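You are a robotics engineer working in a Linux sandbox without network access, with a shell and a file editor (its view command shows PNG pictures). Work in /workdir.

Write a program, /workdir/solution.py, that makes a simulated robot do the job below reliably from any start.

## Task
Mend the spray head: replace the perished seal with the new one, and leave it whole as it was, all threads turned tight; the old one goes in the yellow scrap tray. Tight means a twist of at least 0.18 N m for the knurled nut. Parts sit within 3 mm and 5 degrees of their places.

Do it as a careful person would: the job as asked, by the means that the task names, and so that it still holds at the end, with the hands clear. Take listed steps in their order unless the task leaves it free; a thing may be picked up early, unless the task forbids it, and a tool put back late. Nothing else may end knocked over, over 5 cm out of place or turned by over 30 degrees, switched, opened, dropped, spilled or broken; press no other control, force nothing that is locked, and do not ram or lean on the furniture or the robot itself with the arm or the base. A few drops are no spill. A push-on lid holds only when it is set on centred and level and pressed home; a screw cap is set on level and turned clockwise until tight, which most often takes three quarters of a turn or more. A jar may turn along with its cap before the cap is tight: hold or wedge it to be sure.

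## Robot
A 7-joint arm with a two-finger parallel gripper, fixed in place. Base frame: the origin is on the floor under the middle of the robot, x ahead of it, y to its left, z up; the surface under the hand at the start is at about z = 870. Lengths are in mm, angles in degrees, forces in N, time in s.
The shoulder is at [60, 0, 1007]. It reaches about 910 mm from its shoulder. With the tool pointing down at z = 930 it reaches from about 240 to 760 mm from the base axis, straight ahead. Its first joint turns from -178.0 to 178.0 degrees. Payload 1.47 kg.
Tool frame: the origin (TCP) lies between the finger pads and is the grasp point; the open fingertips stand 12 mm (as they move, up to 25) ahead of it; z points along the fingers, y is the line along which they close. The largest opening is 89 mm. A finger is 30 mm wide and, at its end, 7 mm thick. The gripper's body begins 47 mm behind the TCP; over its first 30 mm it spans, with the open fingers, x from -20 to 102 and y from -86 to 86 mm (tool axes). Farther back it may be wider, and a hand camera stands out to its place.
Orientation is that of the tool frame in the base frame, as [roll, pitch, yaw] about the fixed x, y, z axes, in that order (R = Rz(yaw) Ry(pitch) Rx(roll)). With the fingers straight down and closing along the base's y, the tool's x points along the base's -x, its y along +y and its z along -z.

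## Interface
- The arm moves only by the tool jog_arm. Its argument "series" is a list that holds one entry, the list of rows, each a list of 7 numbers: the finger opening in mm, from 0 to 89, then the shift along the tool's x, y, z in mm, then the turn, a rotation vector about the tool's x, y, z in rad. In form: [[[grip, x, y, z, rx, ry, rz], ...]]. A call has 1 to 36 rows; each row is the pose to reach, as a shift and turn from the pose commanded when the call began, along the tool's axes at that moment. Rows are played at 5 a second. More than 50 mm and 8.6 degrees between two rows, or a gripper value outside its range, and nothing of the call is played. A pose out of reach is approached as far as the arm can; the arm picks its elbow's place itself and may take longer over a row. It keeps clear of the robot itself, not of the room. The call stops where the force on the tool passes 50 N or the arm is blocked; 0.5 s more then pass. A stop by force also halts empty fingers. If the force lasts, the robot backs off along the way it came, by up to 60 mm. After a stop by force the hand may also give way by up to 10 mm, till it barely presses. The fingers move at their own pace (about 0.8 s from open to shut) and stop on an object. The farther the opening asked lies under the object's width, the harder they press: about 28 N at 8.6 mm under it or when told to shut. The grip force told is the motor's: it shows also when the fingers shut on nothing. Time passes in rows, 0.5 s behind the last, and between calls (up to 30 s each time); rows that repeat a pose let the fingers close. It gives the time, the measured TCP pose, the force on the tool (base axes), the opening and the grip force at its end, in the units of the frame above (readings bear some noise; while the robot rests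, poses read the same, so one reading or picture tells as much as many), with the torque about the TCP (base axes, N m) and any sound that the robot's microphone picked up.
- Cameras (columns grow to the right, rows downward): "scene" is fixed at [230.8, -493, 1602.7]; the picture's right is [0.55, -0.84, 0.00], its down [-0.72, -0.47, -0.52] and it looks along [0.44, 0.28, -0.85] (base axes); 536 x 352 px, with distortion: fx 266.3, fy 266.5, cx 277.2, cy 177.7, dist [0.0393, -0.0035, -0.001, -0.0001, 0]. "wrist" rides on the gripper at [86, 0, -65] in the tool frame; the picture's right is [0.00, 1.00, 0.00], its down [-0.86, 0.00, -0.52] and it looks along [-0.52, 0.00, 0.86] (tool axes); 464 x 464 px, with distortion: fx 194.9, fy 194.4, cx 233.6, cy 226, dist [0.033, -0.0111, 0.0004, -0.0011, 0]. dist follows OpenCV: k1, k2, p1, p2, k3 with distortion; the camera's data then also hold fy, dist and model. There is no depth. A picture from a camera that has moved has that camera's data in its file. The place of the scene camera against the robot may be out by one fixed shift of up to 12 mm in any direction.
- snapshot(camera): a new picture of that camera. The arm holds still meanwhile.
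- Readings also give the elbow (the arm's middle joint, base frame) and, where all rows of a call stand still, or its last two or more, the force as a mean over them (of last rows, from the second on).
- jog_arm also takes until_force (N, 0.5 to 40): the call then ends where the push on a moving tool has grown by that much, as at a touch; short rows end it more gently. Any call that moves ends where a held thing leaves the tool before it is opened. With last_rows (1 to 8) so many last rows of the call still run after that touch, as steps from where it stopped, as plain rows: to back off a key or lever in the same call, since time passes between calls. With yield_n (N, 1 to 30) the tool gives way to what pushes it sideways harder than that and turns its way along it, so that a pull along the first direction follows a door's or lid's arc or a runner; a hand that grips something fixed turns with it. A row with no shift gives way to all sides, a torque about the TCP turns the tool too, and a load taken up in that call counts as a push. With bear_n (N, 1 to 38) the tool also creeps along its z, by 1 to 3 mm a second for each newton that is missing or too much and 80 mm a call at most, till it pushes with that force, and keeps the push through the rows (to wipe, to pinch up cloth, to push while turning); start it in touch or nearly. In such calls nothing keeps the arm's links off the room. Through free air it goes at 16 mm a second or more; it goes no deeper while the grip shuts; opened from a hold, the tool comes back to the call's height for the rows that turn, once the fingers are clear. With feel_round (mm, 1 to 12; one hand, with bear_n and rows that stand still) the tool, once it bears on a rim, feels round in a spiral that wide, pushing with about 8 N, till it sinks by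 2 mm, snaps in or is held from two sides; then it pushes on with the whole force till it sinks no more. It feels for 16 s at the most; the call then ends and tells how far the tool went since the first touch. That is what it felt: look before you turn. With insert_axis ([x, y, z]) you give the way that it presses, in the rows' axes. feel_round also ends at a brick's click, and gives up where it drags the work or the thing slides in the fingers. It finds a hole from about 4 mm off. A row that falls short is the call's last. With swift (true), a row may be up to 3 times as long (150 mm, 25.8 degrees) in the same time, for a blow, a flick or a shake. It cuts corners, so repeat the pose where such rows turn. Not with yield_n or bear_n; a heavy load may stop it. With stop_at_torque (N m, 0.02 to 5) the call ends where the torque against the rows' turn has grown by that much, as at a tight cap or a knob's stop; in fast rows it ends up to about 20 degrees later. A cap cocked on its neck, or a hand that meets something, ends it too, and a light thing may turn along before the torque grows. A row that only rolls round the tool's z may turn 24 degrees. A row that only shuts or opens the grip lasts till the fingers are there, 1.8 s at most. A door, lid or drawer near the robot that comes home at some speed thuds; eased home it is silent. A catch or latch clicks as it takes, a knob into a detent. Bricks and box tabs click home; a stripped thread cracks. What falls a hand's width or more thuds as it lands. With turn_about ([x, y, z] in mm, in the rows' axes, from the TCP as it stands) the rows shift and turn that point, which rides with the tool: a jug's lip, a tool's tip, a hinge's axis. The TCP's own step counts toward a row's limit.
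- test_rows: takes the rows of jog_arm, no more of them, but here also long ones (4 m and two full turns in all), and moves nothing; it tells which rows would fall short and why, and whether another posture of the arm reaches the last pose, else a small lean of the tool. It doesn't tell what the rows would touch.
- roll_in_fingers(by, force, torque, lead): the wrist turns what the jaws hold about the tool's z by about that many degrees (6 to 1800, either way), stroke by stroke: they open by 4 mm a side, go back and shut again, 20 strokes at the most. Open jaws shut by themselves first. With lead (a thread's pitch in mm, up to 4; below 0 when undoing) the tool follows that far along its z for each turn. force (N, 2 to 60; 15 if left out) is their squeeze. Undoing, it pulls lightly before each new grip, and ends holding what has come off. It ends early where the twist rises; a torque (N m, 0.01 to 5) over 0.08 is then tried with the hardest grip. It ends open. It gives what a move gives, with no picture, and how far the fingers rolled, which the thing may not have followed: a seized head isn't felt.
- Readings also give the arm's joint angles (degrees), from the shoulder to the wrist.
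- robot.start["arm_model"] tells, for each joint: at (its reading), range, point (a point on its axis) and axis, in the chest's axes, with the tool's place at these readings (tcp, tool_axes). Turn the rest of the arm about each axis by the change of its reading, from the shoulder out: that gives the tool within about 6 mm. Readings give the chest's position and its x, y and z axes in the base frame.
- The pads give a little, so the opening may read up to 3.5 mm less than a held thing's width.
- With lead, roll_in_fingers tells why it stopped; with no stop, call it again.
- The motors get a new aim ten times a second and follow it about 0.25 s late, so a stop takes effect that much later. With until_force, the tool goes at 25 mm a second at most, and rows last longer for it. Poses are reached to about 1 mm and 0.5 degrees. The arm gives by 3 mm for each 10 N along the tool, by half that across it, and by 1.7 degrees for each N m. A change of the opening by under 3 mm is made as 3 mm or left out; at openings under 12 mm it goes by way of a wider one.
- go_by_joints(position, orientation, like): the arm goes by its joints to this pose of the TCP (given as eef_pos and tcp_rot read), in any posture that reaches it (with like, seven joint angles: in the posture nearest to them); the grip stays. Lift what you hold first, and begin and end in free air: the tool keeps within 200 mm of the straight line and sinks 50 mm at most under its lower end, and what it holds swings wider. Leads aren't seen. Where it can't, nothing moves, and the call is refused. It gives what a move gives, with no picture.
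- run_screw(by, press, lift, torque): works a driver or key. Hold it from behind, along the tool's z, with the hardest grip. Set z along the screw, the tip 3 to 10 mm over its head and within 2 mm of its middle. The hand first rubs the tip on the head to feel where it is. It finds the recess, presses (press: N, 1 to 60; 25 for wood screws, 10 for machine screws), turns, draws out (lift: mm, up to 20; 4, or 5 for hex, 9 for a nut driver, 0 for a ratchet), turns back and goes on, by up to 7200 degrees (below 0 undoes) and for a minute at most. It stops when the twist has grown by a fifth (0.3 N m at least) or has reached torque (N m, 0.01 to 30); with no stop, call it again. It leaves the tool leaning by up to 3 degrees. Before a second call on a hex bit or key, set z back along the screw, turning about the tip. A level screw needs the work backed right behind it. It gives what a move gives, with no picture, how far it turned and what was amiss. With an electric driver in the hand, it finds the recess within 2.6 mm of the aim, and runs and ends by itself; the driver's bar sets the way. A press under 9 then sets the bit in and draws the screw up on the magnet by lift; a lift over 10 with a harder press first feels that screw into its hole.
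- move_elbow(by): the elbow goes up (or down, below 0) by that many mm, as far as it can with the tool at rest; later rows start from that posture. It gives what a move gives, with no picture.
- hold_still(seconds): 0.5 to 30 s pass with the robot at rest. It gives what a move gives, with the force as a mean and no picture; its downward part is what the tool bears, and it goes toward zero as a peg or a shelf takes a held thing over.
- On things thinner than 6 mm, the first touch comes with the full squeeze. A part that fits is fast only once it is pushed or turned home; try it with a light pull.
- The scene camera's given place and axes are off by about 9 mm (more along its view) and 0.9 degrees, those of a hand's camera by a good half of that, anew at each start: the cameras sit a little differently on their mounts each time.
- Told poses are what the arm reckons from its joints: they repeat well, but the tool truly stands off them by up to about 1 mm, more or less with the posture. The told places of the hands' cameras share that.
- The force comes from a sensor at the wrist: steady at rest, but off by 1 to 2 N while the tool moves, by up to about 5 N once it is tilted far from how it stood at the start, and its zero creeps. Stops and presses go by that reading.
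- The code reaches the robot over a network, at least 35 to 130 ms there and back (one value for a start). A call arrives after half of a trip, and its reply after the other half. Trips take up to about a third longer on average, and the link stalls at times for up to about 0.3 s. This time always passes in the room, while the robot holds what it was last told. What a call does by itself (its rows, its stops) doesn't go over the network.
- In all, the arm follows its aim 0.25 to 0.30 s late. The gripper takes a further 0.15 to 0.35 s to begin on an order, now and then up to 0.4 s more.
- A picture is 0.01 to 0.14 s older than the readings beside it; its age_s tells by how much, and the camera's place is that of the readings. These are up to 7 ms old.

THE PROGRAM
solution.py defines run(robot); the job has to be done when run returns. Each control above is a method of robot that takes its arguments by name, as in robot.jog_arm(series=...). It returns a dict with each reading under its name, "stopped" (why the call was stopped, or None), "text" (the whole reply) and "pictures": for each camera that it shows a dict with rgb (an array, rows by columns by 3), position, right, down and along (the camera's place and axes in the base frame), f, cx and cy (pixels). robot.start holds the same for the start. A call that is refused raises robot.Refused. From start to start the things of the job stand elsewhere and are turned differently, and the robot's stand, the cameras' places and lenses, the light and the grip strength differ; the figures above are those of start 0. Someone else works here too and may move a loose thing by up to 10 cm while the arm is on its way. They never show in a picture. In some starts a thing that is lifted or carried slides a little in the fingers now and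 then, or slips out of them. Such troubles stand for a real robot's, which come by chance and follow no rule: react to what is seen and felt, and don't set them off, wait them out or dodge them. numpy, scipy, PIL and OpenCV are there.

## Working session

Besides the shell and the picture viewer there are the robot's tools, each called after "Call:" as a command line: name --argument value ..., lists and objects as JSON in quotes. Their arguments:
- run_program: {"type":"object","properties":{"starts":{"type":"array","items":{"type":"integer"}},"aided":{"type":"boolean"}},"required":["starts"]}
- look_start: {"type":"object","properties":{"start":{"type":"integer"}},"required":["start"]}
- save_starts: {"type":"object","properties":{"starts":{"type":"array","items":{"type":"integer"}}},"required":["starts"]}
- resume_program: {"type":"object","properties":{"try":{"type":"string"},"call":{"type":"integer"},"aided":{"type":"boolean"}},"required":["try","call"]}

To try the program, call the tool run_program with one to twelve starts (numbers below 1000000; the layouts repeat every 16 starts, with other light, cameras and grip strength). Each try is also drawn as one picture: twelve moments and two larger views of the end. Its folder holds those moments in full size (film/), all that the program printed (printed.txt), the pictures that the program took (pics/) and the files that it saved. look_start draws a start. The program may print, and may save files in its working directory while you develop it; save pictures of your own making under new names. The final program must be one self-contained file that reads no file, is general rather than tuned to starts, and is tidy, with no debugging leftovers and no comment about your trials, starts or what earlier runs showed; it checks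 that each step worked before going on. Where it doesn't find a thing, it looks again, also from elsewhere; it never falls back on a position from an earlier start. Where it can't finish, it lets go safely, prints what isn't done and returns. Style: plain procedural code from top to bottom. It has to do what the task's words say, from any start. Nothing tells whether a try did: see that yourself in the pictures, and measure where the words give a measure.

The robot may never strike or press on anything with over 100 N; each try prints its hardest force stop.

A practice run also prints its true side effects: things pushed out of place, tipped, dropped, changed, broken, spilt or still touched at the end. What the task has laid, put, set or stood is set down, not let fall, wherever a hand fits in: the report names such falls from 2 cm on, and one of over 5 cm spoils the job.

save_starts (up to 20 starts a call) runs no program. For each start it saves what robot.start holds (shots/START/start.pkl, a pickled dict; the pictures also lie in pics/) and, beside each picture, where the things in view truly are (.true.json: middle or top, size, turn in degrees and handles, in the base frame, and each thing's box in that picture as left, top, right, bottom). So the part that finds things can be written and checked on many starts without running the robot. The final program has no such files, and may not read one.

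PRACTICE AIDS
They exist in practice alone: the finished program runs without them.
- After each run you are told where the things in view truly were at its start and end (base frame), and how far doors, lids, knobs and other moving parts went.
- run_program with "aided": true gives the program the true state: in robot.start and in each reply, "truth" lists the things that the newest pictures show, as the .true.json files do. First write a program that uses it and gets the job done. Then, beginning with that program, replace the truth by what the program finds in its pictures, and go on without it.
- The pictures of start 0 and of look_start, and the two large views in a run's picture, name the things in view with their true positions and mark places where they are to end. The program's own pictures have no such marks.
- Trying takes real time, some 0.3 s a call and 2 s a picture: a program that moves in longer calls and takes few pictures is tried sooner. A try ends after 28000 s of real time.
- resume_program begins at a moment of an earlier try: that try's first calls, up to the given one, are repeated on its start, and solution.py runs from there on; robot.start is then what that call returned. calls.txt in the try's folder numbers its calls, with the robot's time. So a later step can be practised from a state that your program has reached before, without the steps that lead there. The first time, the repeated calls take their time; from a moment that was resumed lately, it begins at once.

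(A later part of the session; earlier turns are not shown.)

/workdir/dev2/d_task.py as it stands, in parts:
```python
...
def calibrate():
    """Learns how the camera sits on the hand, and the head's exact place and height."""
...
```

Call:
run_program --starts '[104,105,106,107,108,109,111,113,130,147,164,181]' --aided true

```text
start 104: the program ran to its end; ended at 392 s after 235 calls; force stops 0; side effects: none; picture: runs/022_start104/film.png
truly, at the start (base frame, mm): spray head middle [591.0, -125.0, 926.0], turned -150.0 degrees; new seal middle [496.0, -267.0, 891.0], turned -135.0 degrees; spray plate middle [591.0, -125.0, 950.0], turned -150.0 degrees; guard ring middle [591.0, -125.0, 955.0], turned -150.0 degrees; knurled nut middle [591.0, -125.0, 968.0], turned -150.0 degrees; yellow scrap tray top [415.0, -203.0, 882.0], turned 89.0 degrees; scrap tray middle [415.0, -203.0, 887.0], turned 89.0 degrees; repair board middle [534.0, -180.0, 882.0], turned -135.0 degrees
truly, at the end (base frame, mm): spray head middle [590.0, -125.0, 926.0], turned -150.0 degrees; swirl disc middle [590.0, -124.0, 952.0], turned -149.0 degrees; spray plate middle [465.0, -124.0, 885.0], turned 36.0 degrees; guard ring middle [427.0, -80.0, 879.0], turned -156.0 degrees; knurled nut middle [486.0, -23.0, 878.0], turned -27.0 degrees; perished seal middle [415.0, -204.0, 886.0], turned -173.0 degrees; yellow scrap tray top [415.0, -203.0, 882.0], turned 89.0 degrees; scrap tray middle [415.0, -203.0, 887.0], turned 89.0 degrees; steel parts dish middle [247.0, -318.0, 891.0], turned -135.0 degrees; repair board middle [534.0, -181.0, 882.0], turned -135.0 degrees
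truly, parts that move: peeler hose tail drawer slides from 0 (shut) to 135 (open) mm: 0 at the start, 0 to 0 on the way, 0 at the end; urn control knob drawer slides from 0 (shut) to 135 (open) mm: -0 at the start, -0 to -0 on the way, -0 at the end; sink hose tail drawer slides from 0 (shut) to 135 (open) mm: 0 at the start, 0 to 0 on the way, 0 at the end; laundry control knob drawer slides from 0 (shut) to 135 (open) mm: 0 at the start, 0 to 0 on the way, 0 at the end; peeler table foot drawer slides from 0 (shut) to 135 (open) mm: 0 at the start, 0 to 0 on the way, 0 at the end; urn plug fuse drawer slides from 0 (shut) to 135 (open) mm: 0 at the start, 0 to 0 on the way, 0 at the end; sink table foot drawer slides from 0 (shut) to 135 (open) mm: 0 at the start, 0 to 0 on the way, 0 at the end; peeler control knob drawer slides from 0 (shut) to 135 (open) mm: 0 at the start, 0 to 0 on the way, 0 at the end
the old seal is not in the tray; trying again
the plate slipped out of the fingers; trying again
Not done: the plate is lost.
t 392.3 real 852 cpu 39

start 105: the program ran to its end; ended at 556 s after 318 calls; force stops 0; side effects: none; picture: runs/022_start105/film.png
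truly, at the start (base frame, mm): spray head middle [617.0, -90.0, 926.0], turned -131.0 degrees; new seal middle [567.0, -197.0, 891.0], turned -135.0 degrees; spray plate middle [617.0, -90.0, 950.0], turned -131.0 degrees; guard ring middle [617.0, -90.0, 955.0], turned -131.0 degrees; knurled nut middle [617.0, -90.0, 968.0], turned -131.0 degrees; yellow scrap tray top [496.0, -154.0, 882.0], turned 148.0 degrees; scrap tray middle [496.0, -154.0, 887.0], turned 148.0 degrees; peeler hose tail drawer middle [693.0, -325.0, 1200.0], slid to 0.0 (shut 0.0, open 135.0); urn control knob drawer middle [693.0, -325.0, 1115.0], slid to -0.0 (shut 0.0, open 135.0); sink hose tail drawer middle [693.0, -325.0, 1285.0], slid to 0.0 (shut 0.0, open 135.0); peeler table foot drawer middle [566.0, -453.0, 1200.0], slid to 0.0 (shut 0.0, open 135.0); steel parts dish middle [318.0, -247.0, 891.0], turned -135.0 degrees; urn plug fuse drawer middle [566.0, -453.0, 1115.0], slid to 0.0 (shut 0.0, open 135.0); sink table foot drawer middle [566.0, -453.0, 1285.0], slid to 0.0 (shut 0.0, open 135.0); table foot middle [588.0, -418.0, 1029.0], turned 114.0 degrees; laundry control knob drawer middle [693.0, -325.0, 1030.0], slid to 0.0 (shut 0.0, open 135.0)
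truly, at the end (base frame, mm): spray head middle [618.0, -91.0, 926.0], turned -132.0 degrees; spray plate middle [619.0, -90.0, 950.0], turned -140.0 degrees; guard ring middle [619.0, -91.0, 955.0], turned -139.0 degrees; knurled nut middle [618.0, -91.0, 968.0], turned -77.0 degrees; perished seal middle [498.0, -155.0, 886.0], turned -134.0 degrees; yellow scrap tray top [497.0, -154.0, 882.0], turned 148.0 degrees; repair board middle [605.0, -110.0, 882.0], turned -135.0 degrees; scrap tray middle [497.0, -154.0, 887.0], turned 148.0 degrees; laundry plug fuse drawer middle [820.0, -198.0, 1030.0], slid to -0.0 (shut 0.0, open 135.0); urn lid knob drawer middle [820.0, -198.0, 1115.0], slid to 0.0 (shut 0.0, open 135.0); laundry control knob drawer middle [693.0, -325.0, 1030.0], slid to 0.0 (shut 0.0, open 135.0); urn control knob drawer middle [693.0, -325.0, 1115.0], slid to -0.0 (shut 0.0, open 135.0); peeler control knob drawer middle [820.0, -198.0, 1200.0], slid to 0.0 (shut 0.0, open 135.0); steel parts dish middle [318.0, -247.0, 891.0], turned -135.0 degrees; sink sealing ring drawer middle [820.0, -198.0, 1285.0], slid to -0.0 (shut 0.0, open 135.0); laundry sealing ring drawer middle [948.0, -71.0, 1030.0], slid to 0.0 (shut 0.0, open 135.0)
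truly, parts that move: peeler hose tail drawer slides from 0 (shut) to 135 (open) mm: 0 at the start, 0 to 0 on the way, 0 at the end; urn control knob drawer slides from 0 (shut) to 135 (open) mm: -0 at the start, -0 to -0 on the way, -0 at the end; sink hose tail drawer slides from 0 (shut) to 135 (open) mm: 0 at the start, 0 to 0 on the way, 0 at the end; peeler table foot drawer slides from 0 (shut) to 135 (open) mm: 0 at the start, 0 to 0 on the way, 0 at the end; urn plug fuse drawer slides from 0 (shut) to 135 (open) mm: 0 at the start, 0 to 0 on the way, 0 at the end; sink table foot drawer slides from 0 (shut) to 135 (open) mm: 0 at the start, 0 to 0 on the way, 0 at the end; laundry control knob drawer slides from 0 (shut) to 135 (open) mm: 0 at the start, 0 to 0 on the way, 0 at the end; laundry table foot drawer slides from 0 (shut) to 135 (open) mm: 0 at the start, 0 to 0 on the way, 0 at the end
The spray head is mended.
t 555.6 real 1325 cpu 20

start 106: the program ran to its end; ended at 568 s after 314 calls; force stops 0; side effects: none; picture: runs/022_start106/film.png
truly, at the start (base frame, mm): spray head middle [628.0, -91.0, 926.0], turned -121.0 degrees; new seal middle [567.0, -197.0, 891.0], turned -135.0 degrees; spray plate middle [628.0, -91.0, 950.0], turned -121.0 degrees; guard ring middle [628.0, -91.0, 955.0], turned -121.0 degrees; knurled nut middle [628.0, -91.0, 968.0], turned -121.0 degrees; yellow scrap tray top [488.0, -226.0, 882.0], turned -135.0 degrees; steel parts dish middle [318.0, -247.0, 891.0], turned -135.0 degrees; scrap tray middle [488.0, -226.0, 887.0], turned -135.0 degrees; urn plug fuse drawer middle [566.0, -453.0, 1115.0], slid to 0.0 (shut 0.0, open 135.0); peeler table foot drawer middle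 [566.0, -453.0, 1200.0], slid to 0.0 (shut 0.0, open 135.0); repair board middle [605.0, -110.0, 882.0], turned -135.0 degrees; urn control knob drawer middle [693.0, -325.0, 1115.0], slid to -0.0 (shut 0.0, open 135.0); laundry table foot drawer middle [566.0, -453.0, 1030.0], slid to 0.0 (shut 0.0, open 135.0); peeler hose tail drawer middle [693.0, -325.0, 1200.0], slid to 0.0 (shut 0.0, open 135.0); sink table foot drawer middle [566.0, -453.0, 1285.0], slid to 0.0 (shut 0.0, open 135.0); laundry control knob drawer middle [693.0, -325.0, 1030.0], slid to 0.0 (shut 0.0, open 135.0)
truly, at the end (base frame, mm): spray head middle [630.0, -91.0, 926.0], turned -121.0 degrees; spray plate middle [630.0, -91.0, 950.0], turned -129.0 degrees; guard ring middle [630.0, -92.0, 955.0], turned -125.0 degrees; knurled nut middle [630.0, -91.0, 968.0], turned -71.0 degrees; perished seal middle [488.0, -227.0, 886.0], turned 171.0 degrees; yellow scrap tray top [489.0, -227.0, 882.0], turned -135.0 degrees; repair board middle [605.0, -110.0, 882.0], turned -135.0 degrees; scrap tray middle [489.0, -227.0, 887.0], turned -135.0 degrees; laundry plug fuse drawer middle [820.0, -198.0, 1030.0], slid to -0.0 (shut 0.0, open 135.0); urn lid knob drawer middle [820.0, -198.0, 1115.0], slid to 0.0 (shut 0.0, open 135.0); laundry control knob drawer middle [693.0, -325.0, 1030.0], slid to 0.0 (shut 0.0, open 135.0); urn control knob drawer middle [693.0, -325.0, 1115.0], slid to -0.0 (shut 0.0, open 135.0); peeler control knob drawer middle [820.0, -198.0, 1200.0], slid to 0.0 (shut 0.0, open 135.0); peeler hose tail drawer middle [693.0, -325.0, 1200.0], slid to 0.0 (shut 0.0, open 135.0); steel parts dish middle [318.0, -247.0, 891.0], turned -135.0 degrees; sink sealing ring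 drawer middle [820.0, -198.0, 1285.0], slid to -0.0 (shut 0.0, open 135.0)
truly, parts that move: urn plug fuse drawer slides from 0 (shut) to 135 (open) mm: 0 at the start, 0 to 0 on the way, 0 at the end; peeler table foot drawer slides from 0 (shut) to 135 (open) mm: 0 at the start, 0 to 0 on the way, 0 at the end; urn control knob drawer slides from 0 (shut) to 135 (open) mm: -0 at the start, -0 to -0 on the way, -0 at the end; laundry table foot drawer slides from 0 (shut) to 135 (open) mm: 0 at the start, 0 to 0 on the way, 0 at the end; peeler hose tail drawer slides from 0 (shut) to 135 (open) mm: 0 at the start, 0 to 0 on the way, 0 at the end; sink table foot drawer slides from 0 (shut) to 135 (open) mm: 0 at the start, 0 to 0 on the way, 0 at the end; laundry control knob drawer slides from 0 (shut) to 135 (open) mm: 0 at the start, 0 to 0 on the way, 0 at the end; sink hose tail drawer slides from 0 (shut) to 135 (open) mm: 0 at the start, 0 to 0 on the way, 0 at the end
The spray head is mended.
t 568.3 real 1331 cpu 19

start 107: the program ran to its end; ended at 192 s after 97 calls; force stops 0; side effects: none; picture: runs/022_start107/film.png
truly, at the start (base frame, mm): spray head middle [555.0, 65.0, 926.0], turned -107.0 degrees; new seal middle [590.0, -88.0, 891.0], turned -90.0 degrees; spray plate middle [555.0, 65.0, 950.0], turned -107.0 degrees; guard ring middle [555.0, 65.0, 955.0], turned -107.0 degrees; knurled nut middle [555.0, 65.0, 968.0], turned -107.0 degrees; yellow scrap tray top [555.0, -165.0, 882.0], turned -90.0 degrees; spray head leaflet middle [449.0, 438.0, 1003.0], turned -98.0 degrees
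truly, at the end (base frame, mm): spray head middle [555.0, 64.0, 926.0], turned -107.0 degrees; new seal middle [590.0, -89.0, 891.0], turned -90.0 degrees; spray plate middle [555.0, 63.0, 950.0], turned -107.0 degrees; guard ring middle [555.0, 63.0, 955.0], turned -107.0 degrees; knurled nut middle [419.0, 63.0, 878.0], turned 13.0 degrees; yellow scrap tray top [555.0, -166.0, 882.0], turned -90.0 degrees; repair board middle [555.0, -1.0, 882.0], turned -90.0 degrees; scrap tray middle [555.0, -166.0, 887.0], turned -90.0 degrees; laundry plug fuse drawer middle [770.0, 90.0, 1030.0], slid to -0.0 (shut 0.0, open 135.0); urn lid knob drawer middle [770.0, 90.0, 1115.0], slid to 0.0 (shut 0.0, open 135.0); peeler control knob drawer middle [770.0, 90.0, 1200.0], slid to 0.0 (shut 0.0, open 135.0); laundry control knob drawer middle [770.0, -90.0, 1030.0], slid to 0.0 (shut 0.0, open 135.0); urn control knob drawer middle [770.0, -90.0, 1115.0], slid to -0.0 (shut 0.0, open 135.0); peeler hose tail drawer middle [770.0, -90.0, 1200.0], slid to 0.0 (shut 0.0, open 135.0); laundry sealing ring drawer middle [770.0, 270.0, 1030.0], slid to 0.0 (shut 0.0, open 135.0); urn sealing ring drawer middle [770.0, 270.0, 1115.0], slid to 0.0 (shut 0.0, open 135.0)
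truly, parts that move: peeler hose tail drawer slides from 0 (shut) to 135 (open) mm: 0 at the start, 0 to 0 on the way, 0 at the end; urn control knob drawer slides from 0 (shut) to 135 (open) mm: -0 at the start, -0 to -0 on the way, -0 at the end; peeler control knob drawer slides from 0 (shut) to 135 (open) mm: 0 at the start, 0 to 0 on the way, 0 at the end; urn lid knob drawer slides from 0 (shut) to 135 (open) mm: 0 at the start, 0 to 0 on the way, 0 at the end; sink sealing ring drawer slides from 0 (shut) to 135 (open) mm: -0 at the start, -0 to -0 on the way, -0 at the end; sink hose tail drawer slides from 0 (shut) to 135 (open) mm: 0 at the start, 0 to 0 on the way, 0 at the end; laundry plug fuse drawer slides from 0 (shut) to 135 (open) mm: -0 at the start, -0 to -0 on the way, -0 at the end; laundry control knob drawer slides from 0 (shut) to 135 (open) mm: 0 at the start, 0 to 0 on the way, 0 at the end
there is no room for the hand as it holds the ring; trying again
there is no room for the hand as it holds the ring; trying again
there is no room for the hand as it holds the ring; trying again
there is no room for the hand as it holds the ring; trying again
there is no room for the hand as it holds the ring; trying again
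there is no room for the hand as it holds the ring; trying again
Not done: the ring could not be put in its place.
t 192.1 real 552 cpu 12

start 108: the program ran to its end; ended at 491 s after 336 calls; force stops 0; side effects: none; picture: runs/022_start108/film.png
truly, at the start (base frame, mm): spray head middle [657.0, -130.0, 926.0], turned -136.0 degrees; new seal middle [602.0, -232.0, 891.0], turned -135.0 degrees; spray plate middle [657.0, -130.0, 950.0], turned -136.0 degrees; guard ring middle [657.0, -130.0, 955.0], turned -136.0 degrees; knurled nut middle [657.0, -130.0, 968.0], turned -136.0 degrees; yellow scrap tray top [621.0, -307.0, 879.0], turned 136.0 degrees; peeler tap washer drawer middle [474.0, -615.0, 1200.0], slid to 0.0 (shut 0.0, open 135.0); urn tap aerator drawer middle [474.0, -615.0, 1115.0], slid to 0.0 (shut 0.0, open 135.0); lamp starter middle [460.0, -616.0, 1028.0], turned 100.0 degrees; sink control knob drawer middle [474.0, -615.0, 1285.0], slid to -0.0 (shut 0.0, open 135.0); laundry lamp starter drawer middle [474.0, -615.0, 1030.0], slid to 0.0 (shut 0.0, open 135.0); steel parts dish middle [354.0, -283.0, 891.0], turned -135.0 degrees; peeler table foot drawer middle [601.0, -488.0, 1200.0], slid to 0.0 (shut 0.0, open 135.0); urn plug fuse drawer middle [601.0, -488.0, 1115.0], slid to 0.0 (shut 0.0, open 135.0); sink table foot drawer middle [601.0, -488.0, 1285.0], slid to 0.0 (shut 0.0, open 135.0); laundry table foot drawer middle [601.0, -488.0, 1030.0], slid to 0.0 (shut 0.0, open 135.0)
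truly, at the end (base frame, mm): spray head middle [656.0, -130.0, 926.0], turned -136.0 degrees; new seal middle [602.0, -232.0, 891.0], turned -135.0 degrees; swirl disc middle [430.0, -146.0, 874.0], turned -133.0 degrees; spray plate middle [614.0, 38.0, 880.0], turned -136.0 degrees; guard ring middle [500.0, -75.0, 879.0], turned -134.0 degrees; knurled nut middle [558.0, -20.0, 878.0], turned -9.0 degrees; perished seal middle [627.0, -309.0, 882.0], turned -136.0 degrees; yellow scrap tray top [621.0, -307.0, 879.0], turned 135.0 degrees; repair board middle [640.0, -145.0, 882.0], turned -135.0 degrees; scrap tray middle [622.0, -308.0, 884.0], turned 135.0 degrees; steel parts dish middle [354.0, -283.0, 891.0], turned -135.0 degrees; laundry control knob drawer middle [728.0, -361.0, 1030.0], slid to 0.0 (shut 0.0, open 135.0); urn control knob drawer middle [728.0, -361.0, 1115.0], slid to -0.0 (shut 0.0, open 135.0); peeler hose tail drawer middle [728.0, -361.0, 1200.0], slid to 0.0 (shut 0.0, open 135.0); laundry table foot drawer middle [601.0, -488.0, 1030.0], slid to 0.0 (shut 0.0, open 135.0); urn plug fuse drawer middle [601.0, -488.0, 1115.0], slid to 0.0 (shut 0.0, open 135.0)
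truly, parts that move: peeler tap washer drawer slides from 0 (shut) to 135 (open) mm: 0 at the start, 0 to 0 on the way, 0 at the end; urn tap aerator drawer slides from 0 (shut) to 135 (open) mm: 0 at the start, 0 to 0 on the way, 0 at the end; sink control knob drawer slides from 0 (shut) to 135 (open) mm: -0 at the start, -0 to -0 on the way, -0 at the end; laundry lamp starter drawer slides from 0 (shut) to 135 (open) mm: 0 at the start, 0 to 0 on the way, 0 at the end; peeler table foot drawer slides from 0 (shut) to 135 (open) mm: 0 at the start, 0 to 0 on the way, 0 at the end; urn plug fuse drawer slides from 0 (shut) to 135 (open) mm: 0 at the start, 0 to 0 on the way, 0 at the end; sink table foot drawer slides from 0 (shut) to 135 (open) mm: 0 at the start, 0 to 0 on the way, 0 at the end; laundry table foot drawer slides from 0 (shut) to 135 (open) mm: 0 at the start, 0 to 0 on the way, 0 at the end
the old seal is not in the tray; trying again
the old seal does not stay in its place; trying again
the old seal does not stay in its place; trying again
the old seal does not stay in its place; trying again
the old seal does not stay in its place; trying again
the old seal does not stay in its place; trying again
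Not done: the old seal could not be put in its place.
t 491.4 real 992 cpu 57

start 109: the program ran to its end; ended at 258 s after 131 calls; force stops 0; side effects: none; picture: runs/022_start109/film.png
truly, at the start (base frame, mm): spray head middle [638.0, -234.0, 926.0], turned -128.0 degrees; new seal middle [567.0, -338.0, 891.0], turned -135.0 degrees; spray plate middle [638.0, -234.0, 950.0], turned -128.0 degrees; guard ring middle [638.0, -234.0, 955.0], turned -128.0 degrees; knurled nut middle [638.0, -234.0, 968.0], turned -128.0 degrees; yellow scrap tray top [488.0, -368.0, 882.0], turned -135.0 degrees; scrap tray middle [488.0, -368.0, 887.0], turned -135.0 degrees; repair board middle [605.0, -251.0, 882.0], turned -135.0 degrees; steel parts dish middle [318.0, -389.0, 891.0], turned -135.0 degrees; peeler hose tail drawer middle [693.0, -467.0, 1200.0], slid to 0.0 (shut 0.0, open 135.0); urn control knob drawer middle [693.0, -467.0, 1115.0], slid to -0.0 (shut 0.0, open 135.0); sink hose tail drawer middle [693.0, -467.0, 1285.0], slid to 0.0 (shut 0.0, open 135.0); laundry control knob drawer middle [693.0, -467.0, 1030.0], slid to 0.0 (shut 0.0, open 135.0); plug fuse middle [795.0, -329.0, 1035.0], turned 130.0 degrees; peeler control knob drawer middle [820.0, -339.0, 1200.0], slid to 0.0 (shut 0.0, open 135.0); peeler table foot drawer middle [566.0, -594.0, 1200.0], slid to 0.0 (shut 0.0, open 135.0)
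truly, at the end (base frame, mm): spray head middle [638.0, -234.0, 926.0], turned -128.0 degrees; new seal middle [567.0, -338.0, 891.0], turned -135.0 degrees; spray plate middle [639.0, -234.0, 950.0], turned -121.0 degrees; guard ring middle [580.0, -65.0, 879.0], turned -126.0 degrees; knurled nut middle [524.0, -121.0, 878.0], turned -4.0 degrees; yellow scrap tray top [488.0, -368.0, 882.0], turned -135.0 degrees; steel parts dish middle [318.0, -389.0, 891.0], turned -135.0 degrees; scrap tray middle [488.0, -368.0, 887.0], turned -135.0 degrees; repair board middle [604.0, -251.0, 882.0], turned -135.0 degrees
truly, parts that move: peeler hose tail drawer slides from 0 (shut) to 135 (open) mm: 0 at the start, 0 to 0 on the way, 0 at the end; urn control knob drawer slides from 0 (shut) to 135 (open) mm: -0 at the start, -0 to -0 on the way, -0 at the end; sink hose tail drawer slides from 0 (shut) to 135 (open) mm: 0 at the start, 0 to 0 on the way, 0 at the end; laundry control knob drawer slides from 0 (shut) to 135 (open) mm: 0 at the start, 0 to 0 on the way, 0 at the end; peeler control knob drawer slides from 0 (shut) to 135 (open) mm: 0 at the start, 0 to 0 on the way, 0 at the end; peeler table foot drawer slides from 0 (shut) to 135 (open) mm: 0 at the start, 0 to 0 on the way, 0 at the end; laundry plug fuse drawer slides from 0 (shut) to 135 (open) mm: -0 at the start, -0 to -0 on the way, -0 at the end; urn lid knob drawer slides from 0 (shut) to 135 (open) mm: 0 at the start, 0 to 0 on the way, 0 at the end
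the plate slipped out of the fingers; trying again
Not done: the plate is lost.
t 257.6 real 649 cpu 31

start 111: the program ran to its end; ended at 550 s after 319 calls; force stops 0; side effects: none; picture: runs/022_start111/film.png
truly, at the start (base frame, mm): spray head middle [517.0, -193.0, 926.0], turned -131.0 degrees; new seal middle [461.0, -303.0, 891.0], turned -135.0 degrees; spray plate middle [517.0, -193.0, 950.0], turned -131.0 degrees; guard ring middle [517.0, -193.0, 955.0], turned -131.0 degrees; knurled nut middle [517.0, -193.0, 968.0], turned -131.0 degrees; yellow scrap tray top [382.0, -332.0, 882.0], turned -135.0 degrees; plug fuse middle [402.0, -565.0, 1120.0], turned 110.0 degrees; peeler table foot drawer middle [460.0, -559.0, 1200.0], slid to 0.0 (shut 0.0, open 135.0); sink table foot drawer middle [460.0, -559.0, 1285.0], slid to 0.0 (shut 0.0, open 135.0); steel parts dish middle [212.0, -354.0, 891.0], turned -135.0 degrees; urn plug fuse drawer middle [460.0, -559.0, 1115.0], slid to 0.0 (shut 0.0, open 135.0); peeler tap washer drawer middle [332.0, -686.0, 1200.0], slid to 0.0 (shut 0.0, open 135.0); sink control knob drawer middle [332.0, -686.0, 1285.0], slid to -0.0 (shut 0.0, open 135.0); peeler hose tail drawer middle [587.0, -431.0, 1200.0], slid to 0.0 (shut 0.0, open 135.0); sink hose tail drawer middle [587.0, -431.0, 1285.0], slid to 0.0 (shut 0.0, open 135.0); scrap tray middle [382.0, -332.0, 887.0], turned -135.0 degrees
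truly, at the end (base frame, mm): spray head middle [517.0, -195.0, 926.0], turned -131.0 degrees; spray plate middle [517.0, -195.0, 950.0], turned -139.0 degrees; guard ring middle [518.0, -195.0, 955.0], turned -132.0 degrees; knurled nut middle [517.0, -195.0, 968.0], turned -77.0 degrees; perished seal middle [381.0, -334.0, 886.0], turned 158.0 degrees; yellow scrap tray top [382.0, -333.0, 882.0], turned -135.0 degrees; repair board middle [499.0, -217.0, 882.0], turned -135.0 degrees; scrap tray middle [382.0, -333.0, 887.0], turned -135.0 degrees; laundry plug fuse drawer middle [714.0, -304.0, 1030.0], slid to -0.0 (shut 0.0, open 135.0); urn lid knob drawer middle [714.0, -304.0, 1115.0], slid to 0.0 (shut 0.0, open 135.0); laundry control knob drawer middle [587.0, -431.0, 1030.0], slid to 0.0 (shut 0.0, open 135.0); urn control knob drawer middle [587.0, -431.0, 1115.0], slid to -0.0 (shut 0.0, open 135.0); peeler control knob drawer middle [714.0, -304.0, 1200.0], slid to 0.0 (shut 0.0, open 135.0); steel parts dish middle [212.0, -354.0, 891.0], turned -135.0 degrees; peeler hose tail drawer middle [587.0, -431.0, 1200.0], slid to 0.0 (shut 0.0, open 135.0); sink sealing ring drawer middle [714.0, -304.0, 1285.0], slid to -0.0 (shut 0.0, open 135.0)
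truly, parts that move: peeler table foot drawer slides from 0 (shut) to 135 (open) mm: 0 at the start, 0 to 0 on the way, 0 at the end; sink table foot drawer slides from 0 (shut) to 135 (open) mm: 0 at the start, 0 to 0 on the way, 0 at the end; urn plug fuse drawer slides from 0 (shut) to 135 (open) mm: 0 at the start, 0 to 0 on the way, 0 at the end; peeler tap washer drawer slides from 0 (shut) to 135 (open) mm: 0 at the start, 0 to 0 on the way, 0 at the end; sink control knob drawer slides from 0 (shut) to 135 (open) mm: -0 at the start, -0 to -0 on the way, -0 at the end; peeler hose tail drawer slides from 0 (shut) to 135 (open) mm: 0 at the start, 0 to 0 on the way, 0 at the end; sink hose tail drawer slides from 0 (shut) to 135 (open) mm: 0 at the start, 0 to 0 on the way, 0 at the end; urn control knob drawer slides from 0 (shut) to 135 (open) mm: -0 at the start, -0 to -0 on the way, -0 at the end
The spray head is mended.
t 550.2 real 1328 cpu 20

start 113: the program ran to its end; ended at 550 s after 316 calls; force stops 0; side effects: none; picture: runs/022_start113/film.png
truly, at the start (base frame, mm): spray head middle [614.0, -161.0, 926.0], turned -145.0 degrees; new seal middle [567.0, -267.0, 891.0], turned -135.0 degrees; spray plate middle [614.0, -161.0, 950.0], turned -145.0 degrees; guard ring middle [614.0, -161.0, 955.0], turned -145.0 degrees; knurled nut middle [614.0, -161.0, 968.0], turned -145.0 degrees; yellow scrap tray top [488.0, -297.0, 882.0], turned -135.0 degrees; repair board middle [605.0, -180.0, 882.0], turned -135.0 degrees; scrap tray middle [488.0, -297.0, 887.0], turned -135.0 degrees; steel parts dish middle [318.0, -318.0, 891.0], turned -135.0 degrees
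truly, at the end (base frame, mm): spray head middle [614.0, -161.0, 926.0], turned -145.0 degrees; spray plate middle [614.0, -161.0, 950.0], turned -153.0 degrees; guard ring middle [615.0, -161.0, 955.0], turned -151.0 degrees; knurled nut middle [614.0, -161.0, 968.0], turned -85.0 degrees; perished seal middle [486.0, -297.0, 886.0], turned 144.0 degrees; yellow scrap tray top [488.0, -297.0, 882.0], turned -135.0 degrees; repair board middle [604.0, -180.0, 882.0], turned -135.0 degrees; scrap tray middle [488.0, -297.0, 887.0], turned -135.0 degrees; laundry plug fuse drawer middle [820.0, -269.0, 1030.0], slid to -0.0 (shut 0.0, open 135.0); urn lid knob drawer middle [820.0, -269.0, 1115.0], slid to 0.0 (shut 0.0, open 135.0); laundry control knob drawer middle [693.0, -396.0, 1030.0], slid to 0.0 (shut 0.0, open 135.0); urn control knob drawer middle [693.0, -396.0, 1115.0], slid to -0.0 (shut 0.0, open 135.0); steel parts dish middle [318.0, -318.0, 891.0], turned -135.0 degrees; peeler control knob drawer middle [820.0, -269.0, 1200.0], slid to 0.0 (shut 0.0, open 135.0); peeler hose tail drawer middle [693.0, -396.0, 1200.0], slid to 0.0 (shut 0.0, open 135.0); sink sealing ring drawer middle [820.0, -269.0, 1285.0], slid to -0.0 (shut 0.0, open 135.0)
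truly, parts that move: peeler table foot drawer slides from 0 (shut) to 135 (open) mm: 0 at the start, 0 to 0 on the way, 0 at the end; urn plug fuse drawer slides from 0 (shut) to 135 (open) mm: 0 at the start, 0 to 0 on the way, 0 at the end; sink table foot drawer slides from 0 (shut) to 135 (open) mm: 0 at the start, 0 to 0 on the way, 0 at the end; peeler hose tail drawer slides from 0 (shut) to 135 (open) mm: 0 at the start, 0 to 0 on the way, 0 at the end; urn control knob drawer slides from 0 (shut) to 135 (open) mm: -0 at the start, -0 to -0 on the way, -0 at the end; sink hose tail drawer slides from 0 (shut) to 135 (open) mm: 0 at the start, 0 to 0 on the way, 0 at the end; laundry plug fuse drawer slides from 0 (shut) to 135 (open) mm: -0 at the start, -0 to -0 on the way, -0 at the end; urn lid knob drawer slides from 0 (shut) to 135 (open) mm: 0 at the start, 0 to 0 on the way, 0 at the end
The spray head is mended.
t 549.9 real 1330 cpu 24

start 130: the program ran to its end; ended at 546 s after 326 calls; force stops 0; side effects: none; picture: runs/022_start130/film.png
truly, at the start (base frame, mm): spray head middle [563.0, 16.0, 926.0], turned -91.0 degrees; new seal middle [590.0, -88.0, 891.0], turned -90.0 degrees; spray plate middle [563.0, 16.0, 950.0], turned -91.0 degrees; guard ring middle [563.0, 16.0, 955.0], turned -91.0 degrees; knurled nut middle [563.0, 16.0, 968.0], turned -91.0 degrees; yellow scrap tray top [555.0, -165.0, 882.0], turned -90.0 degrees; repair board middle [555.0, 0.0, 882.0], turned -90.0 degrees; peeler hose tail drawer middle [770.0, -90.0, 1200.0], slid to 0.0 (shut 0.0, open 135.0); peeler control knob drawer middle [770.0, 90.0, 1200.0], slid to 0.0 (shut 0.0, open 135.0); scrap tray middle [555.0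, -165.0, 887.0], turned -90.0 degrees; urn control knob drawer middle [770.0, -90.0, 1115.0], slid to -0.0 (shut 0.0, open 135.0); urn lid knob drawer middle [770.0, 90.0, 1115.0], slid to 0.0 (shut 0.0, open 135.0); sink hose tail drawer middle [770.0, -90.0, 1285.0], slid to 0.0 (shut 0.0, open 135.0); sink sealing ring drawer middle [770.0, 90.0, 1285.0], slid to -0.0 (shut 0.0, open 135.0); laundry control knob drawer middle [770.0, -90.0, 1030.0], slid to 0.0 (shut 0.0, open 135.0); laundry plug fuse drawer middle [770.0, 90.0, 1030.0], slid to -0.0 (shut 0.0, open 135.0)
truly, at the end (base frame, mm): spray head middle [562.0, 18.0, 926.0], turned -91.0 degrees; spray plate middle [562.0, 18.0, 950.0], turned -98.0 degrees; guard ring middle [562.0, 18.0, 955.0], turned -95.0 degrees; knurled nut middle [562.0, 18.0, 968.0], turned -69.0 degrees; perished seal middle [554.0, -165.0, 886.0], turned -149.0 degrees; yellow scrap tray top [554.0, -164.0, 882.0], turned -90.0 degrees; repair board middle [555.0, 1.0, 882.0], turned -90.0 degrees; scrap tray middle [554.0, -164.0, 887.0], turned -90.0 degrees; laundry plug fuse drawer middle [770.0, 90.0, 1030.0], slid to -0.0 (shut 0.0, open 135.0); urn lid knob drawer middle [770.0, 90.0, 1115.0], slid to 0.0 (shut 0.0, open 135.0); laundry control knob drawer middle [770.0, -90.0, 1030.0], slid to 0.0 (shut 0.0, open 135.0); urn control knob drawer middle [770.0, -90.0, 1115.0], slid to -0.0 (shut 0.0, open 135.0); peeler control knob drawer middle [770.0, 90.0, 1200.0], slid to 0.0 (shut 0.0, open 135.0); peeler hose tail drawer middle [770.0, -90.0, 1200.0], slid to 0.0 (shut 0.0, open 135.0); steel parts dish middle [450.0, -300.0, 891.0], turned -90.0 degrees; sink sealing ring drawer middle [770.0, 90.0, 1285.0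], slid to -0.0 (shut 0.0, open 135.0)
truly, parts that move: peeler hose tail drawer slides from 0 (shut) to 135 (open) mm: 0 at the start, 0 to 0 on the way, 0 at the end; peeler control knob drawer slides from 0 (shut) to 135 (open) mm: 0 at the start, 0 to 0 on the way, 0 at the end; urn control knob drawer slides from 0 (shut) to 135 (open) mm: -0 at the start, -0 to -0 on the way, -0 at the end; urn lid knob drawer slides from 0 (shut) to 135 (open) mm: 0 at the start, 0 to 0 on the way, 0 at the end; sink hose tail drawer slides from 0 (shut) to 135 (open) mm: 0 at the start, 0 to 0 on the way, 0 at the end; sink sealing ring drawer slides from 0 (shut) to 135 (open) mm: -0 at the start, -0 to -0 on the way, -0 at the end; laundry control knob drawer slides from 0 (shut) to 135 (open) mm: 0 at the start, 0 to 0 on the way, 0 at the end; laundry plug fuse drawer slides from 0 (shut) to 135 (open) mm: -0 at the start, -0 to -0 on the way, -0 at the end
The spray head is mended.
t 546.1 real 1330 cpu 22

start 147: the program ran to its end; ended at 49 s after 41 calls; force stops 0; side effects: none; picture: runs/022_start147/film.png
truly, at the start (base frame, mm): spray head middle [510.0, -359.0, 926.0], turned -141.0 degrees; new seal middle [426.0, -479.0, 891.0], turned -135.0 degrees; spray plate middle [510.0, -359.0, 950.0], turned -141.0 degrees; guard ring middle [510.0, -359.0, 955.0], turned -141.0 degrees; knurled nut middle [510.0, -359.0, 968.0], turned -141.0 degrees; yellow scrap tray top [346.0, -509.0, 882.0], turned -135.0 degrees; peeler hose tail drawer middle [552.0, -608.0, 1200.0], slid to 0.0 (shut 0.0, open 135.0); plug fuse middle [427.0, -674.0, 1120.0], turned 112.0 degrees; sink hose tail drawer middle [552.0, -608.0, 1285.0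], slid to 0.0 (shut 0.0, open 135.0); scrap tray middle [346.0, -509.0, 887.0], turned -135.0 degrees; repair board middle [463.0, -392.0, 882.0], turned -135.0 degrees; urn control knob drawer middle [552.0, -608.0, 1115.0], slid to -0.0 (shut 0.0, open 135.0); steel parts dish middle [177.0, -530.0, 891.0], turned -135.0 degrees; peeler control knob drawer middle [679.0, -481.0, 1200.0], slid to 0.0 (shut 0.0, open 135.0); peeler table foot drawer middle [424.0, -735.0, 1200.0], slid to 0.0 (shut 0.0, open 135.0); sink table foot drawer middle [424.0, -735.0, 1285.0], slid to 0.0 (shut 0.0, open 135.0)
truly, at the end (base frame, mm): spray head middle [510.0, -359.0, 926.0], turned -141.0 degrees; new seal middle [426.0, -479.0, 891.0], turned -135.0 degrees; spray plate middle [510.0, -359.0, 950.0], turned -141.0 degrees; guard ring middle [510.0, -359.0, 955.0], turned -141.0 degrees; knurled nut middle [510.0, -359.0, 968.0], turned -141.0 degrees; yellow scrap tray top [346.0, -509.0, 882.0], turned -135.0 degrees; repair board middle [463.0, -392.0, 882.0], turned -135.0 degrees; scrap tray middle [346.0, -509.0, 887.0], turned -135.0 degrees; laundry plug fuse drawer middle [679.0, -481.0, 1030.0], slid to -0.0 (shut 0.0, open 135.0); urn lid knob drawer middle [679.0, -481.0, 1115.0], slid to 0.0 (shut 0.0, open 135.0); steel parts dish middle [177.0, -530.0, 891.0], turned -135.0 degrees; laundry control knob drawer middle [552.0, -608.0, 1030.0], slid to 0.0 (shut 0.0, open 135.0); peeler control knob drawer middle [679.0, -481.0, 1200.0], slid to 0.0 (shut 0.0, open 135.0); urn control knob drawer middle [552.0, -608.0, 1115.0], slid to -0.0 (shut 0.0, open 135.0); spray head leaflet middle [749.0, -62.0, 1003.0], turned -126.0 degrees; peeler hose tail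 drawer middle [552.0, -608.0, 1200.0], slid to 0.0 (shut 0.0, open 135.0)
truly, parts that move: peeler hose tail drawer slides from 0 (shut) to 135 (open) mm: 0 at the start, 0 to 0 on the way, 0 at the end; sink hose tail drawer slides from 0 (shut) to 135 (open) mm: 0 at the start, 0 to 0 on the way, 0 at the end; urn control knob drawer slides from 0 (shut) to 135 (open) mm: -0 at the start, -0 to -0 on the way, -0 at the end; peeler control knob drawer slides from 0 (shut) to 135 (open) mm: 0 at the start, 0 to 0 on the way, 0 at the end; peeler table foot drawer slides from 0 (shut) to 135 (open) mm: 0 at the start, 0 to 0 on the way, 0 at the end; sink table foot drawer slides from 0 (shut) to 135 (open) mm: 0 at the start, 0 to 0 on the way, 0 at the end; laundry plug fuse drawer slides from 0 (shut) to 135 (open) mm: -0 at the start, -0 to -0 on the way, -0 at the end; urn lid knob drawer slides from 0 (shut) to 135 (open) mm: 0 at the start, 0 to 0 on the way, 0 at the end
the spray head has moved; trying again
the spray head has moved; trying again
the spray head has moved; trying again
the spray head has moved; trying again
the spray head has moved; trying again
Not done: calibrate kept failing.
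t 48.7 real 96 cpu 14

start 164: the program ran to its end; ended at 589 s after 341 calls; force stops 0; side effects: none; picture: runs/022_start164/film.png
truly, at the start (base frame, mm): spray head middle [644.0, -148.0, 926.0], turned -121.0 degrees; new seal middle [567.0, -267.0, 891.0], turned -135.0 degrees; spray plate middle [644.0, -148.0, 950.0], turned -121.0 degrees; guard ring middle [644.0, -148.0, 955.0], turned -121.0 degrees; knurled nut middle [644.0, -148.0, 968.0], turned -121.0 degrees; yellow scrap tray top [488.0, -297.0, 882.0], turned -135.0 degrees; steel parts dish middle [318.0, -318.0, 891.0], turned -135.0 degrees; scrap tray middle [488.0, -297.0, 887.0], turned -135.0 degrees; peeler table foot drawer middle [566.0, -523.0, 1200.0], slid to 0.0 (shut 0.0, open 135.0); peeler tap washer drawer middle [438.0, -651.0, 1200.0], slid to 0.0 (shut 0.0, open 135.0); urn plug fuse drawer middle [566.0, -523.0, 1115.0], slid to 0.0 (shut 0.0, open 135.0); urn tap aerator drawer middle [438.0, -651.0, 1115.0], slid to 0.0 (shut 0.0, open 135.0); lamp starter middle [425.0, -651.0, 1028.0], turned 100.0 degrees; laundry table foot drawer middle [566.0, -523.0, 1030.0], slid to 0.0 (shut 0.0, open 135.0)
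truly, at the end (base frame, mm): spray head middle [643.0, -150.0, 926.0], turned -122.0 degrees; spray plate middle [643.0, -151.0, 950.0], turned -133.0 degrees; guard ring middle [643.0, -150.0, 955.0], turned -132.0 degrees; knurled nut middle [643.0, -150.0, 968.0], turned -71.0 degrees; perished seal middle [486.0, -300.0, 886.0], turned 167.0 degrees; yellow scrap tray top [487.0, -298.0, 882.0], turned -135.0 degrees; repair board middle [604.0, -181.0, 882.0], turned -135.0 degrees; scrap tray middle [487.0, -298.0, 887.0], turned -135.0 degrees; laundry plug fuse drawer middle [820.0, -269.0, 1030.0], slid to -0.0 (shut 0.0, open 135.0); urn lid knob drawer middle [820.0, -269.0, 1115.0], slid to 0.0 (shut 0.0, open 135.0); laundry control knob drawer middle [693.0, -396.0, 1030.0], slid to 0.0 (shut 0.0, open 135.0); peeler control knob drawer middle [820.0, -269.0, 1200.0], slid to 0.0 (shut 0.0, open 135.0); urn control knob drawer middle [693.0, -396.0, 1115.0], slid to -0.0 (shut 0.0, open 135.0); peeler hose tail drawer middle [693.0, -396.0, 1200.0], slid to 0.0 (shut 0.0, open 135.0); laundry sealing ring drawer middle [948.0, -141.0, 1030.0], slid to 0.0 (shut 0.0, open 135.0); steel parts dish middle [318.0, -318.0, 891.0], turned -135.0 degrees
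truly, parts that move: peeler table foot drawer slides from 0 (shut) to 135 (open) mm: 0 at the start, 0 to 0 on the way, 0 at the end; peeler tap washer drawer slides from 0 (shut) to 135 (open) mm: 0 at the start, 0 to 0 on the way, 0 at the end; urn plug fuse drawer slides from 0 (shut) to 135 (open) mm: 0 at the start, 0 to 0 on the way, 0 at the end; urn tap aerator drawer slides from 0 (shut) to 135 (open) mm: 0 at the start, 0 to 0 on the way, 0 at the end; laundry table foot drawer slides from 0 (shut) to 135 (open) mm: 0 at the start, 0 to 0 on the way, 0 at the end; peeler hose tail drawer slides from 0 (shut) to 135 (open) mm: 0 at the start, 0 to 0 on the way, 0 at the end; laundry plug fuse drawer slides from 0 (shut) to 135 (open) mm: -0 at the start, -0 to -0 on the way, -0 at the end; urn lid knob drawer slides from 0 (shut) to 135 (open) mm: 0 at the start, 0 to 0 on the way, 0 at the end
the spray head has moved; trying again
The spray head is mended.
t 588.5 real 1378 cpu 24

start 181: the program ran to its end; ended at 546 s after 319 calls; force stops 0; side effects: none; picture: runs/022_start181/film.png
truly, at the start (base frame, mm): spray head middle [432.0, -441.0, 926.0], turned -133.0 degrees; new seal middle [355.0, -550.0, 891.0], turned -135.0 degrees; spray plate middle [432.0, -441.0, 950.0], turned -133.0 degrees; guard ring middle [432.0, -441.0, 955.0], turned -133.0 degrees; knurled nut middle [433.0, -441.0, 968.0], turned -133.0 degrees; yellow scrap tray top [276.0, -580.0, 882.0], turned -135.0 degrees; spray head leaflet middle [659.0, -119.0, 1003.0], turned -138.0 degrees
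truly, at the end (base frame, mm): spray head middle [434.0, -440.0, 926.0], turned -133.0 degrees; spray plate middle [434.0, -440.0, 950.0], turned -141.0 degrees; guard ring middle [434.0, -440.0, 955.0], turned -144.0 degrees; knurled nut middle [434.0, -440.0, 968.0], turned -79.0 degrees; perished seal middle [276.0, -578.0, 886.0], turned -74.0 degrees; yellow scrap tray top [276.0, -579.0, 882.0], turned -135.0 degrees; repair board middle [393.0, -463.0, 882.0], turned -135.0 degrees; scrap tray middle [276.0, -579.0, 887.0], turned -135.0 degrees; laundry plug fuse drawer middle [608.0, -552.0, 1030.0], slid to -0.0 (shut 0.0, open 135.0); urn lid knob drawer middle [608.0, -552.0, 1115.0], slid to 0.0 (shut 0.0, open 135.0); laundry control knob drawer middle [481.0, -679.0, 1030.0], slid to 0.0 (shut 0.0, open 135.0); urn control knob drawer middle [481.0, -679.0, 1115.0], slid to -0.0 (shut 0.0, open 135.0); peeler control knob drawer middle [608.0, -552.0, 1200.0], slid to 0.0 (shut 0.0, open 135.0); peeler hose tail drawer middle [481.0, -679.0, 1200.0], slid to 0.0 (shut 0.0, open 135.0); laundry sealing ring drawer middle [735.0, -424.0, 1030.0], slid to 0.0 (shut 0.0, open 135.0); sink sealing ring drawer middle [608.0, -552.0, 1285.0], slid to -0.0 (shut 0.0, open 135.0)
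truly, parts that move: peeler control knob drawer slides from 0 (shut) to 135 (open) mm: 0 at the start, 0 to 0 on the way, 0 at the end; laundry plug fuse drawer slides from 0 (shut) to 135 (open) mm: -0 at the start, -0 to -0 on the way, -0 at the end; urn lid knob drawer slides from 0 (shut) to 135 (open) mm: 0 at the start, 0 to 0 on the way, 0 at the end; laundry control knob drawer slides from 0 (shut) to 135 (open) mm: 0 at the start, 0 to 0 on the way, 0 at the end; urn control knob drawer slides from 0 (shut) to 135 (open) mm: -0 at the start, -0 to -0 on the way, -0 at the end; peeler hose tail drawer slides from 0 (shut) to 135 (open) mm: 0 at the start, 0 to 0 on the way, 0 at the end; laundry sealing ring drawer slides from 0 (shut) to 135 (open) mm: 0 at the start, 0 to 0 on the way, 0 at the end; urn sealing ring drawer slides from 0 (shut) to 135 (open) mm: 0 at the start, 0 to 0 on the way, 0 at the end
The spray head is mended.
t 545.9 real 1346 cpu 25
```

```bash
cd /workdir
cut1(){ sed -E "s/ e \[[^]]*\] \[[^]]*\]//; s/ J \[[^]]*\]//; s/\{'stop.*//" | cut -c1-200; }
echo 104; sed -n '/===== plate fit/,$p' runs/022_start104/log.txt | cut1 | head -32; echo 109;  sed -n '/===== plate park/,$p' runs/022_start109/log.txt | cut1 | head -26; grep -n "slipped\|left" runs/022_start10[49]/calls.txt | cut -c1-400
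```

```text
104
===== plate fit after call 204
stance [508.0, 0.0] room 9.87
travel 3 needed 9.17 has 9.87
  #205 340.6 1 g60  [590.7, -124.5, 1021.1] F [-0.5, -0.3, 0.3] T -0.01 g 60.1 0.1  
  #206 342.6 6 g60  [498.9, 47.8, 1022.1] F [-0.7, -0.5, 0.4] T 0.0 g 60.1 0.0  
  #207 343.8 3 g60  [499.2, 46.9, 931.3] F [-0.5, -0.5, 0.2] T -0.01 g 60.1 0.1  
#208 pic 37
part plate 0.77 0.96 [ 0.19 -0.07  0.  ]
  #209 346.5 9 g60 u4 [499.1, 46.8, 898.3] F [-0.4, -0.4, 0.7] T -0.03 g 60.1 0.0  
  #210 348.7 1 g44  [499.2, 47.1, 898.4] F [-0.2, -0.5, 0.5] T -0.01 g 48.1 17.5  
  #211 350.9 8 g44 u5 [499.4, 47.4, 930.5] F [-0.5, -0.3, -0.1] T -0.01 g 48.1 17.0  
travel 3 needed 5.3 has 6.0
  #212 352.3 3 g44  [499.3, 46.9, 1021.5] F [-0.2, -0.2, -0.4] T -0.02 g 48.1 17.0  
  #213 354.0 6 g44  [557.2, -64.2, 1021.3] F [-0.3, -0.4, 0.3] T -0.01 g 42.8 0.0 stopped in row 4: the held thing left the tool; the commanded pose is  {'heard': 'thud'}
>>> the plate slipped out of the fingers; trying again
travel 0 needed 9.3 has 36.98
  #214 355.3 3 g70  [529.4, -35.1, 1031.5] F [-0.4, -0.1, 0.8] T 0.0 g 69.9 0.0  
#215 pic 38
      TRUE spray plate (465.0, -124.0, 885.0, 36.0, 167)
      TRUE guard ring (427.0, -80.0, 879.0, -156.0, 0)
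part plate 0.29 0.29 [ 0.38 -0.06  0.  ]
travel 0 needed 9.3 has 18.13
  #216 358.8 2 g70  [593.4, -62.2, 1031.5] F [-0.2, -0.3, 0.5] T -0.01 g 69.9 0.0  
#217 pic 39
part plate 0.18 0.28 [-2.21  1.33  0.  ]
travel 0 needed 9.3 has 18.25
  #218 361.3 3 g70  [522.4, 9.7, 1031.9] F [-0.1, -0.2, 0.1] T -0.02 g 69.9 0.1  
#219 pic 40
part plate 0.25 0.15 [0.99 0.25 0.  ]
travel 0 needed 9.3 has 22.7
  #220 364.2 5 g70  [501.5, -153.6, 1031.5] F [-0.2, -0.5, 0.3] T -0.02 g 69.9 0.1  
#221 pic 41
109
===== plate park after call 102
stance [496.0, 0.0] room 27.36
travel 3 needed 9.3 has 16.86
  #103 210.1 3 g60  [579.9, -64.7, 1021.6] F [0.1, 0.3, 0.4] T 0.01 g 60.0 0.0  
  #104 211.9 6 g60  [638.5, -234.1, 1020.9] F [0.0, 0.3, 0.8] T 0.0 g 60.0 0.0  
  #105 212.9 1 g60  [638.1, -233.9, 1008.2] F [-0.3, 0.0, 0.2] T 0.01 g 60.0 0.1  
#106 pic 17
head 0.7 0.78 [-0.27  0.62 32.  ] 0.04
  #107 215.9 11 g60 u4 [637.9, -233.1, 968.1] F [0.2, -0.1, 0.4] T 0.01 g 60.0 0.1  
  #108 217.8 1 g44  [637.8, -233.2, 968.3] F [0.2, 0.0, 0.6] T 0.01 g 48.5 16.7  
  #109 220.6 9 g44 u5 [638.1, -233.8, 1008.5] F [-0.2, -0.1, 0.2] T 0.0 g 43.5 0.2 stopped in row 9: the held thing left the tool; the commanded pose is  
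>>> the plate slipped out of the fingers; trying again
travel 0 needed 9.3 has 18.02
  #110 221.7 2 g70  [609.4, -205.2, 1031.7] F [0.1, -0.2, 0.7] T 0.0 g 69.5 0.0  
#111 pic 18
      TRUE spray plate (639.0, -234.0, 950.0, -121.0, 0)
part plate 0.18 0.2 [0.02 0.06 0.  ]
travel 0 needed 9.3 has 41.36
  #112 224.5 2 g70  [565.2, -249.5, 1031.9] F [0.4, 0.4, 0.0] T -0.01 g 69.5 0.1  
#113 pic 19
part plate 0.18 0.2 [0.67 0.08 0.  ]
travel 0 needed 9.3 has 34.7
  #114 227.7 4 g70  [657.7, -157.0, 1031.7] F [0.1, -0.1, 0.3] T 0.01 g 69.5 0.1  
#115 pic 20
part plate 0.19 0.22 [-0.66  0.34  0.  ]
travel 0 needed 9.3 has 34.43
```

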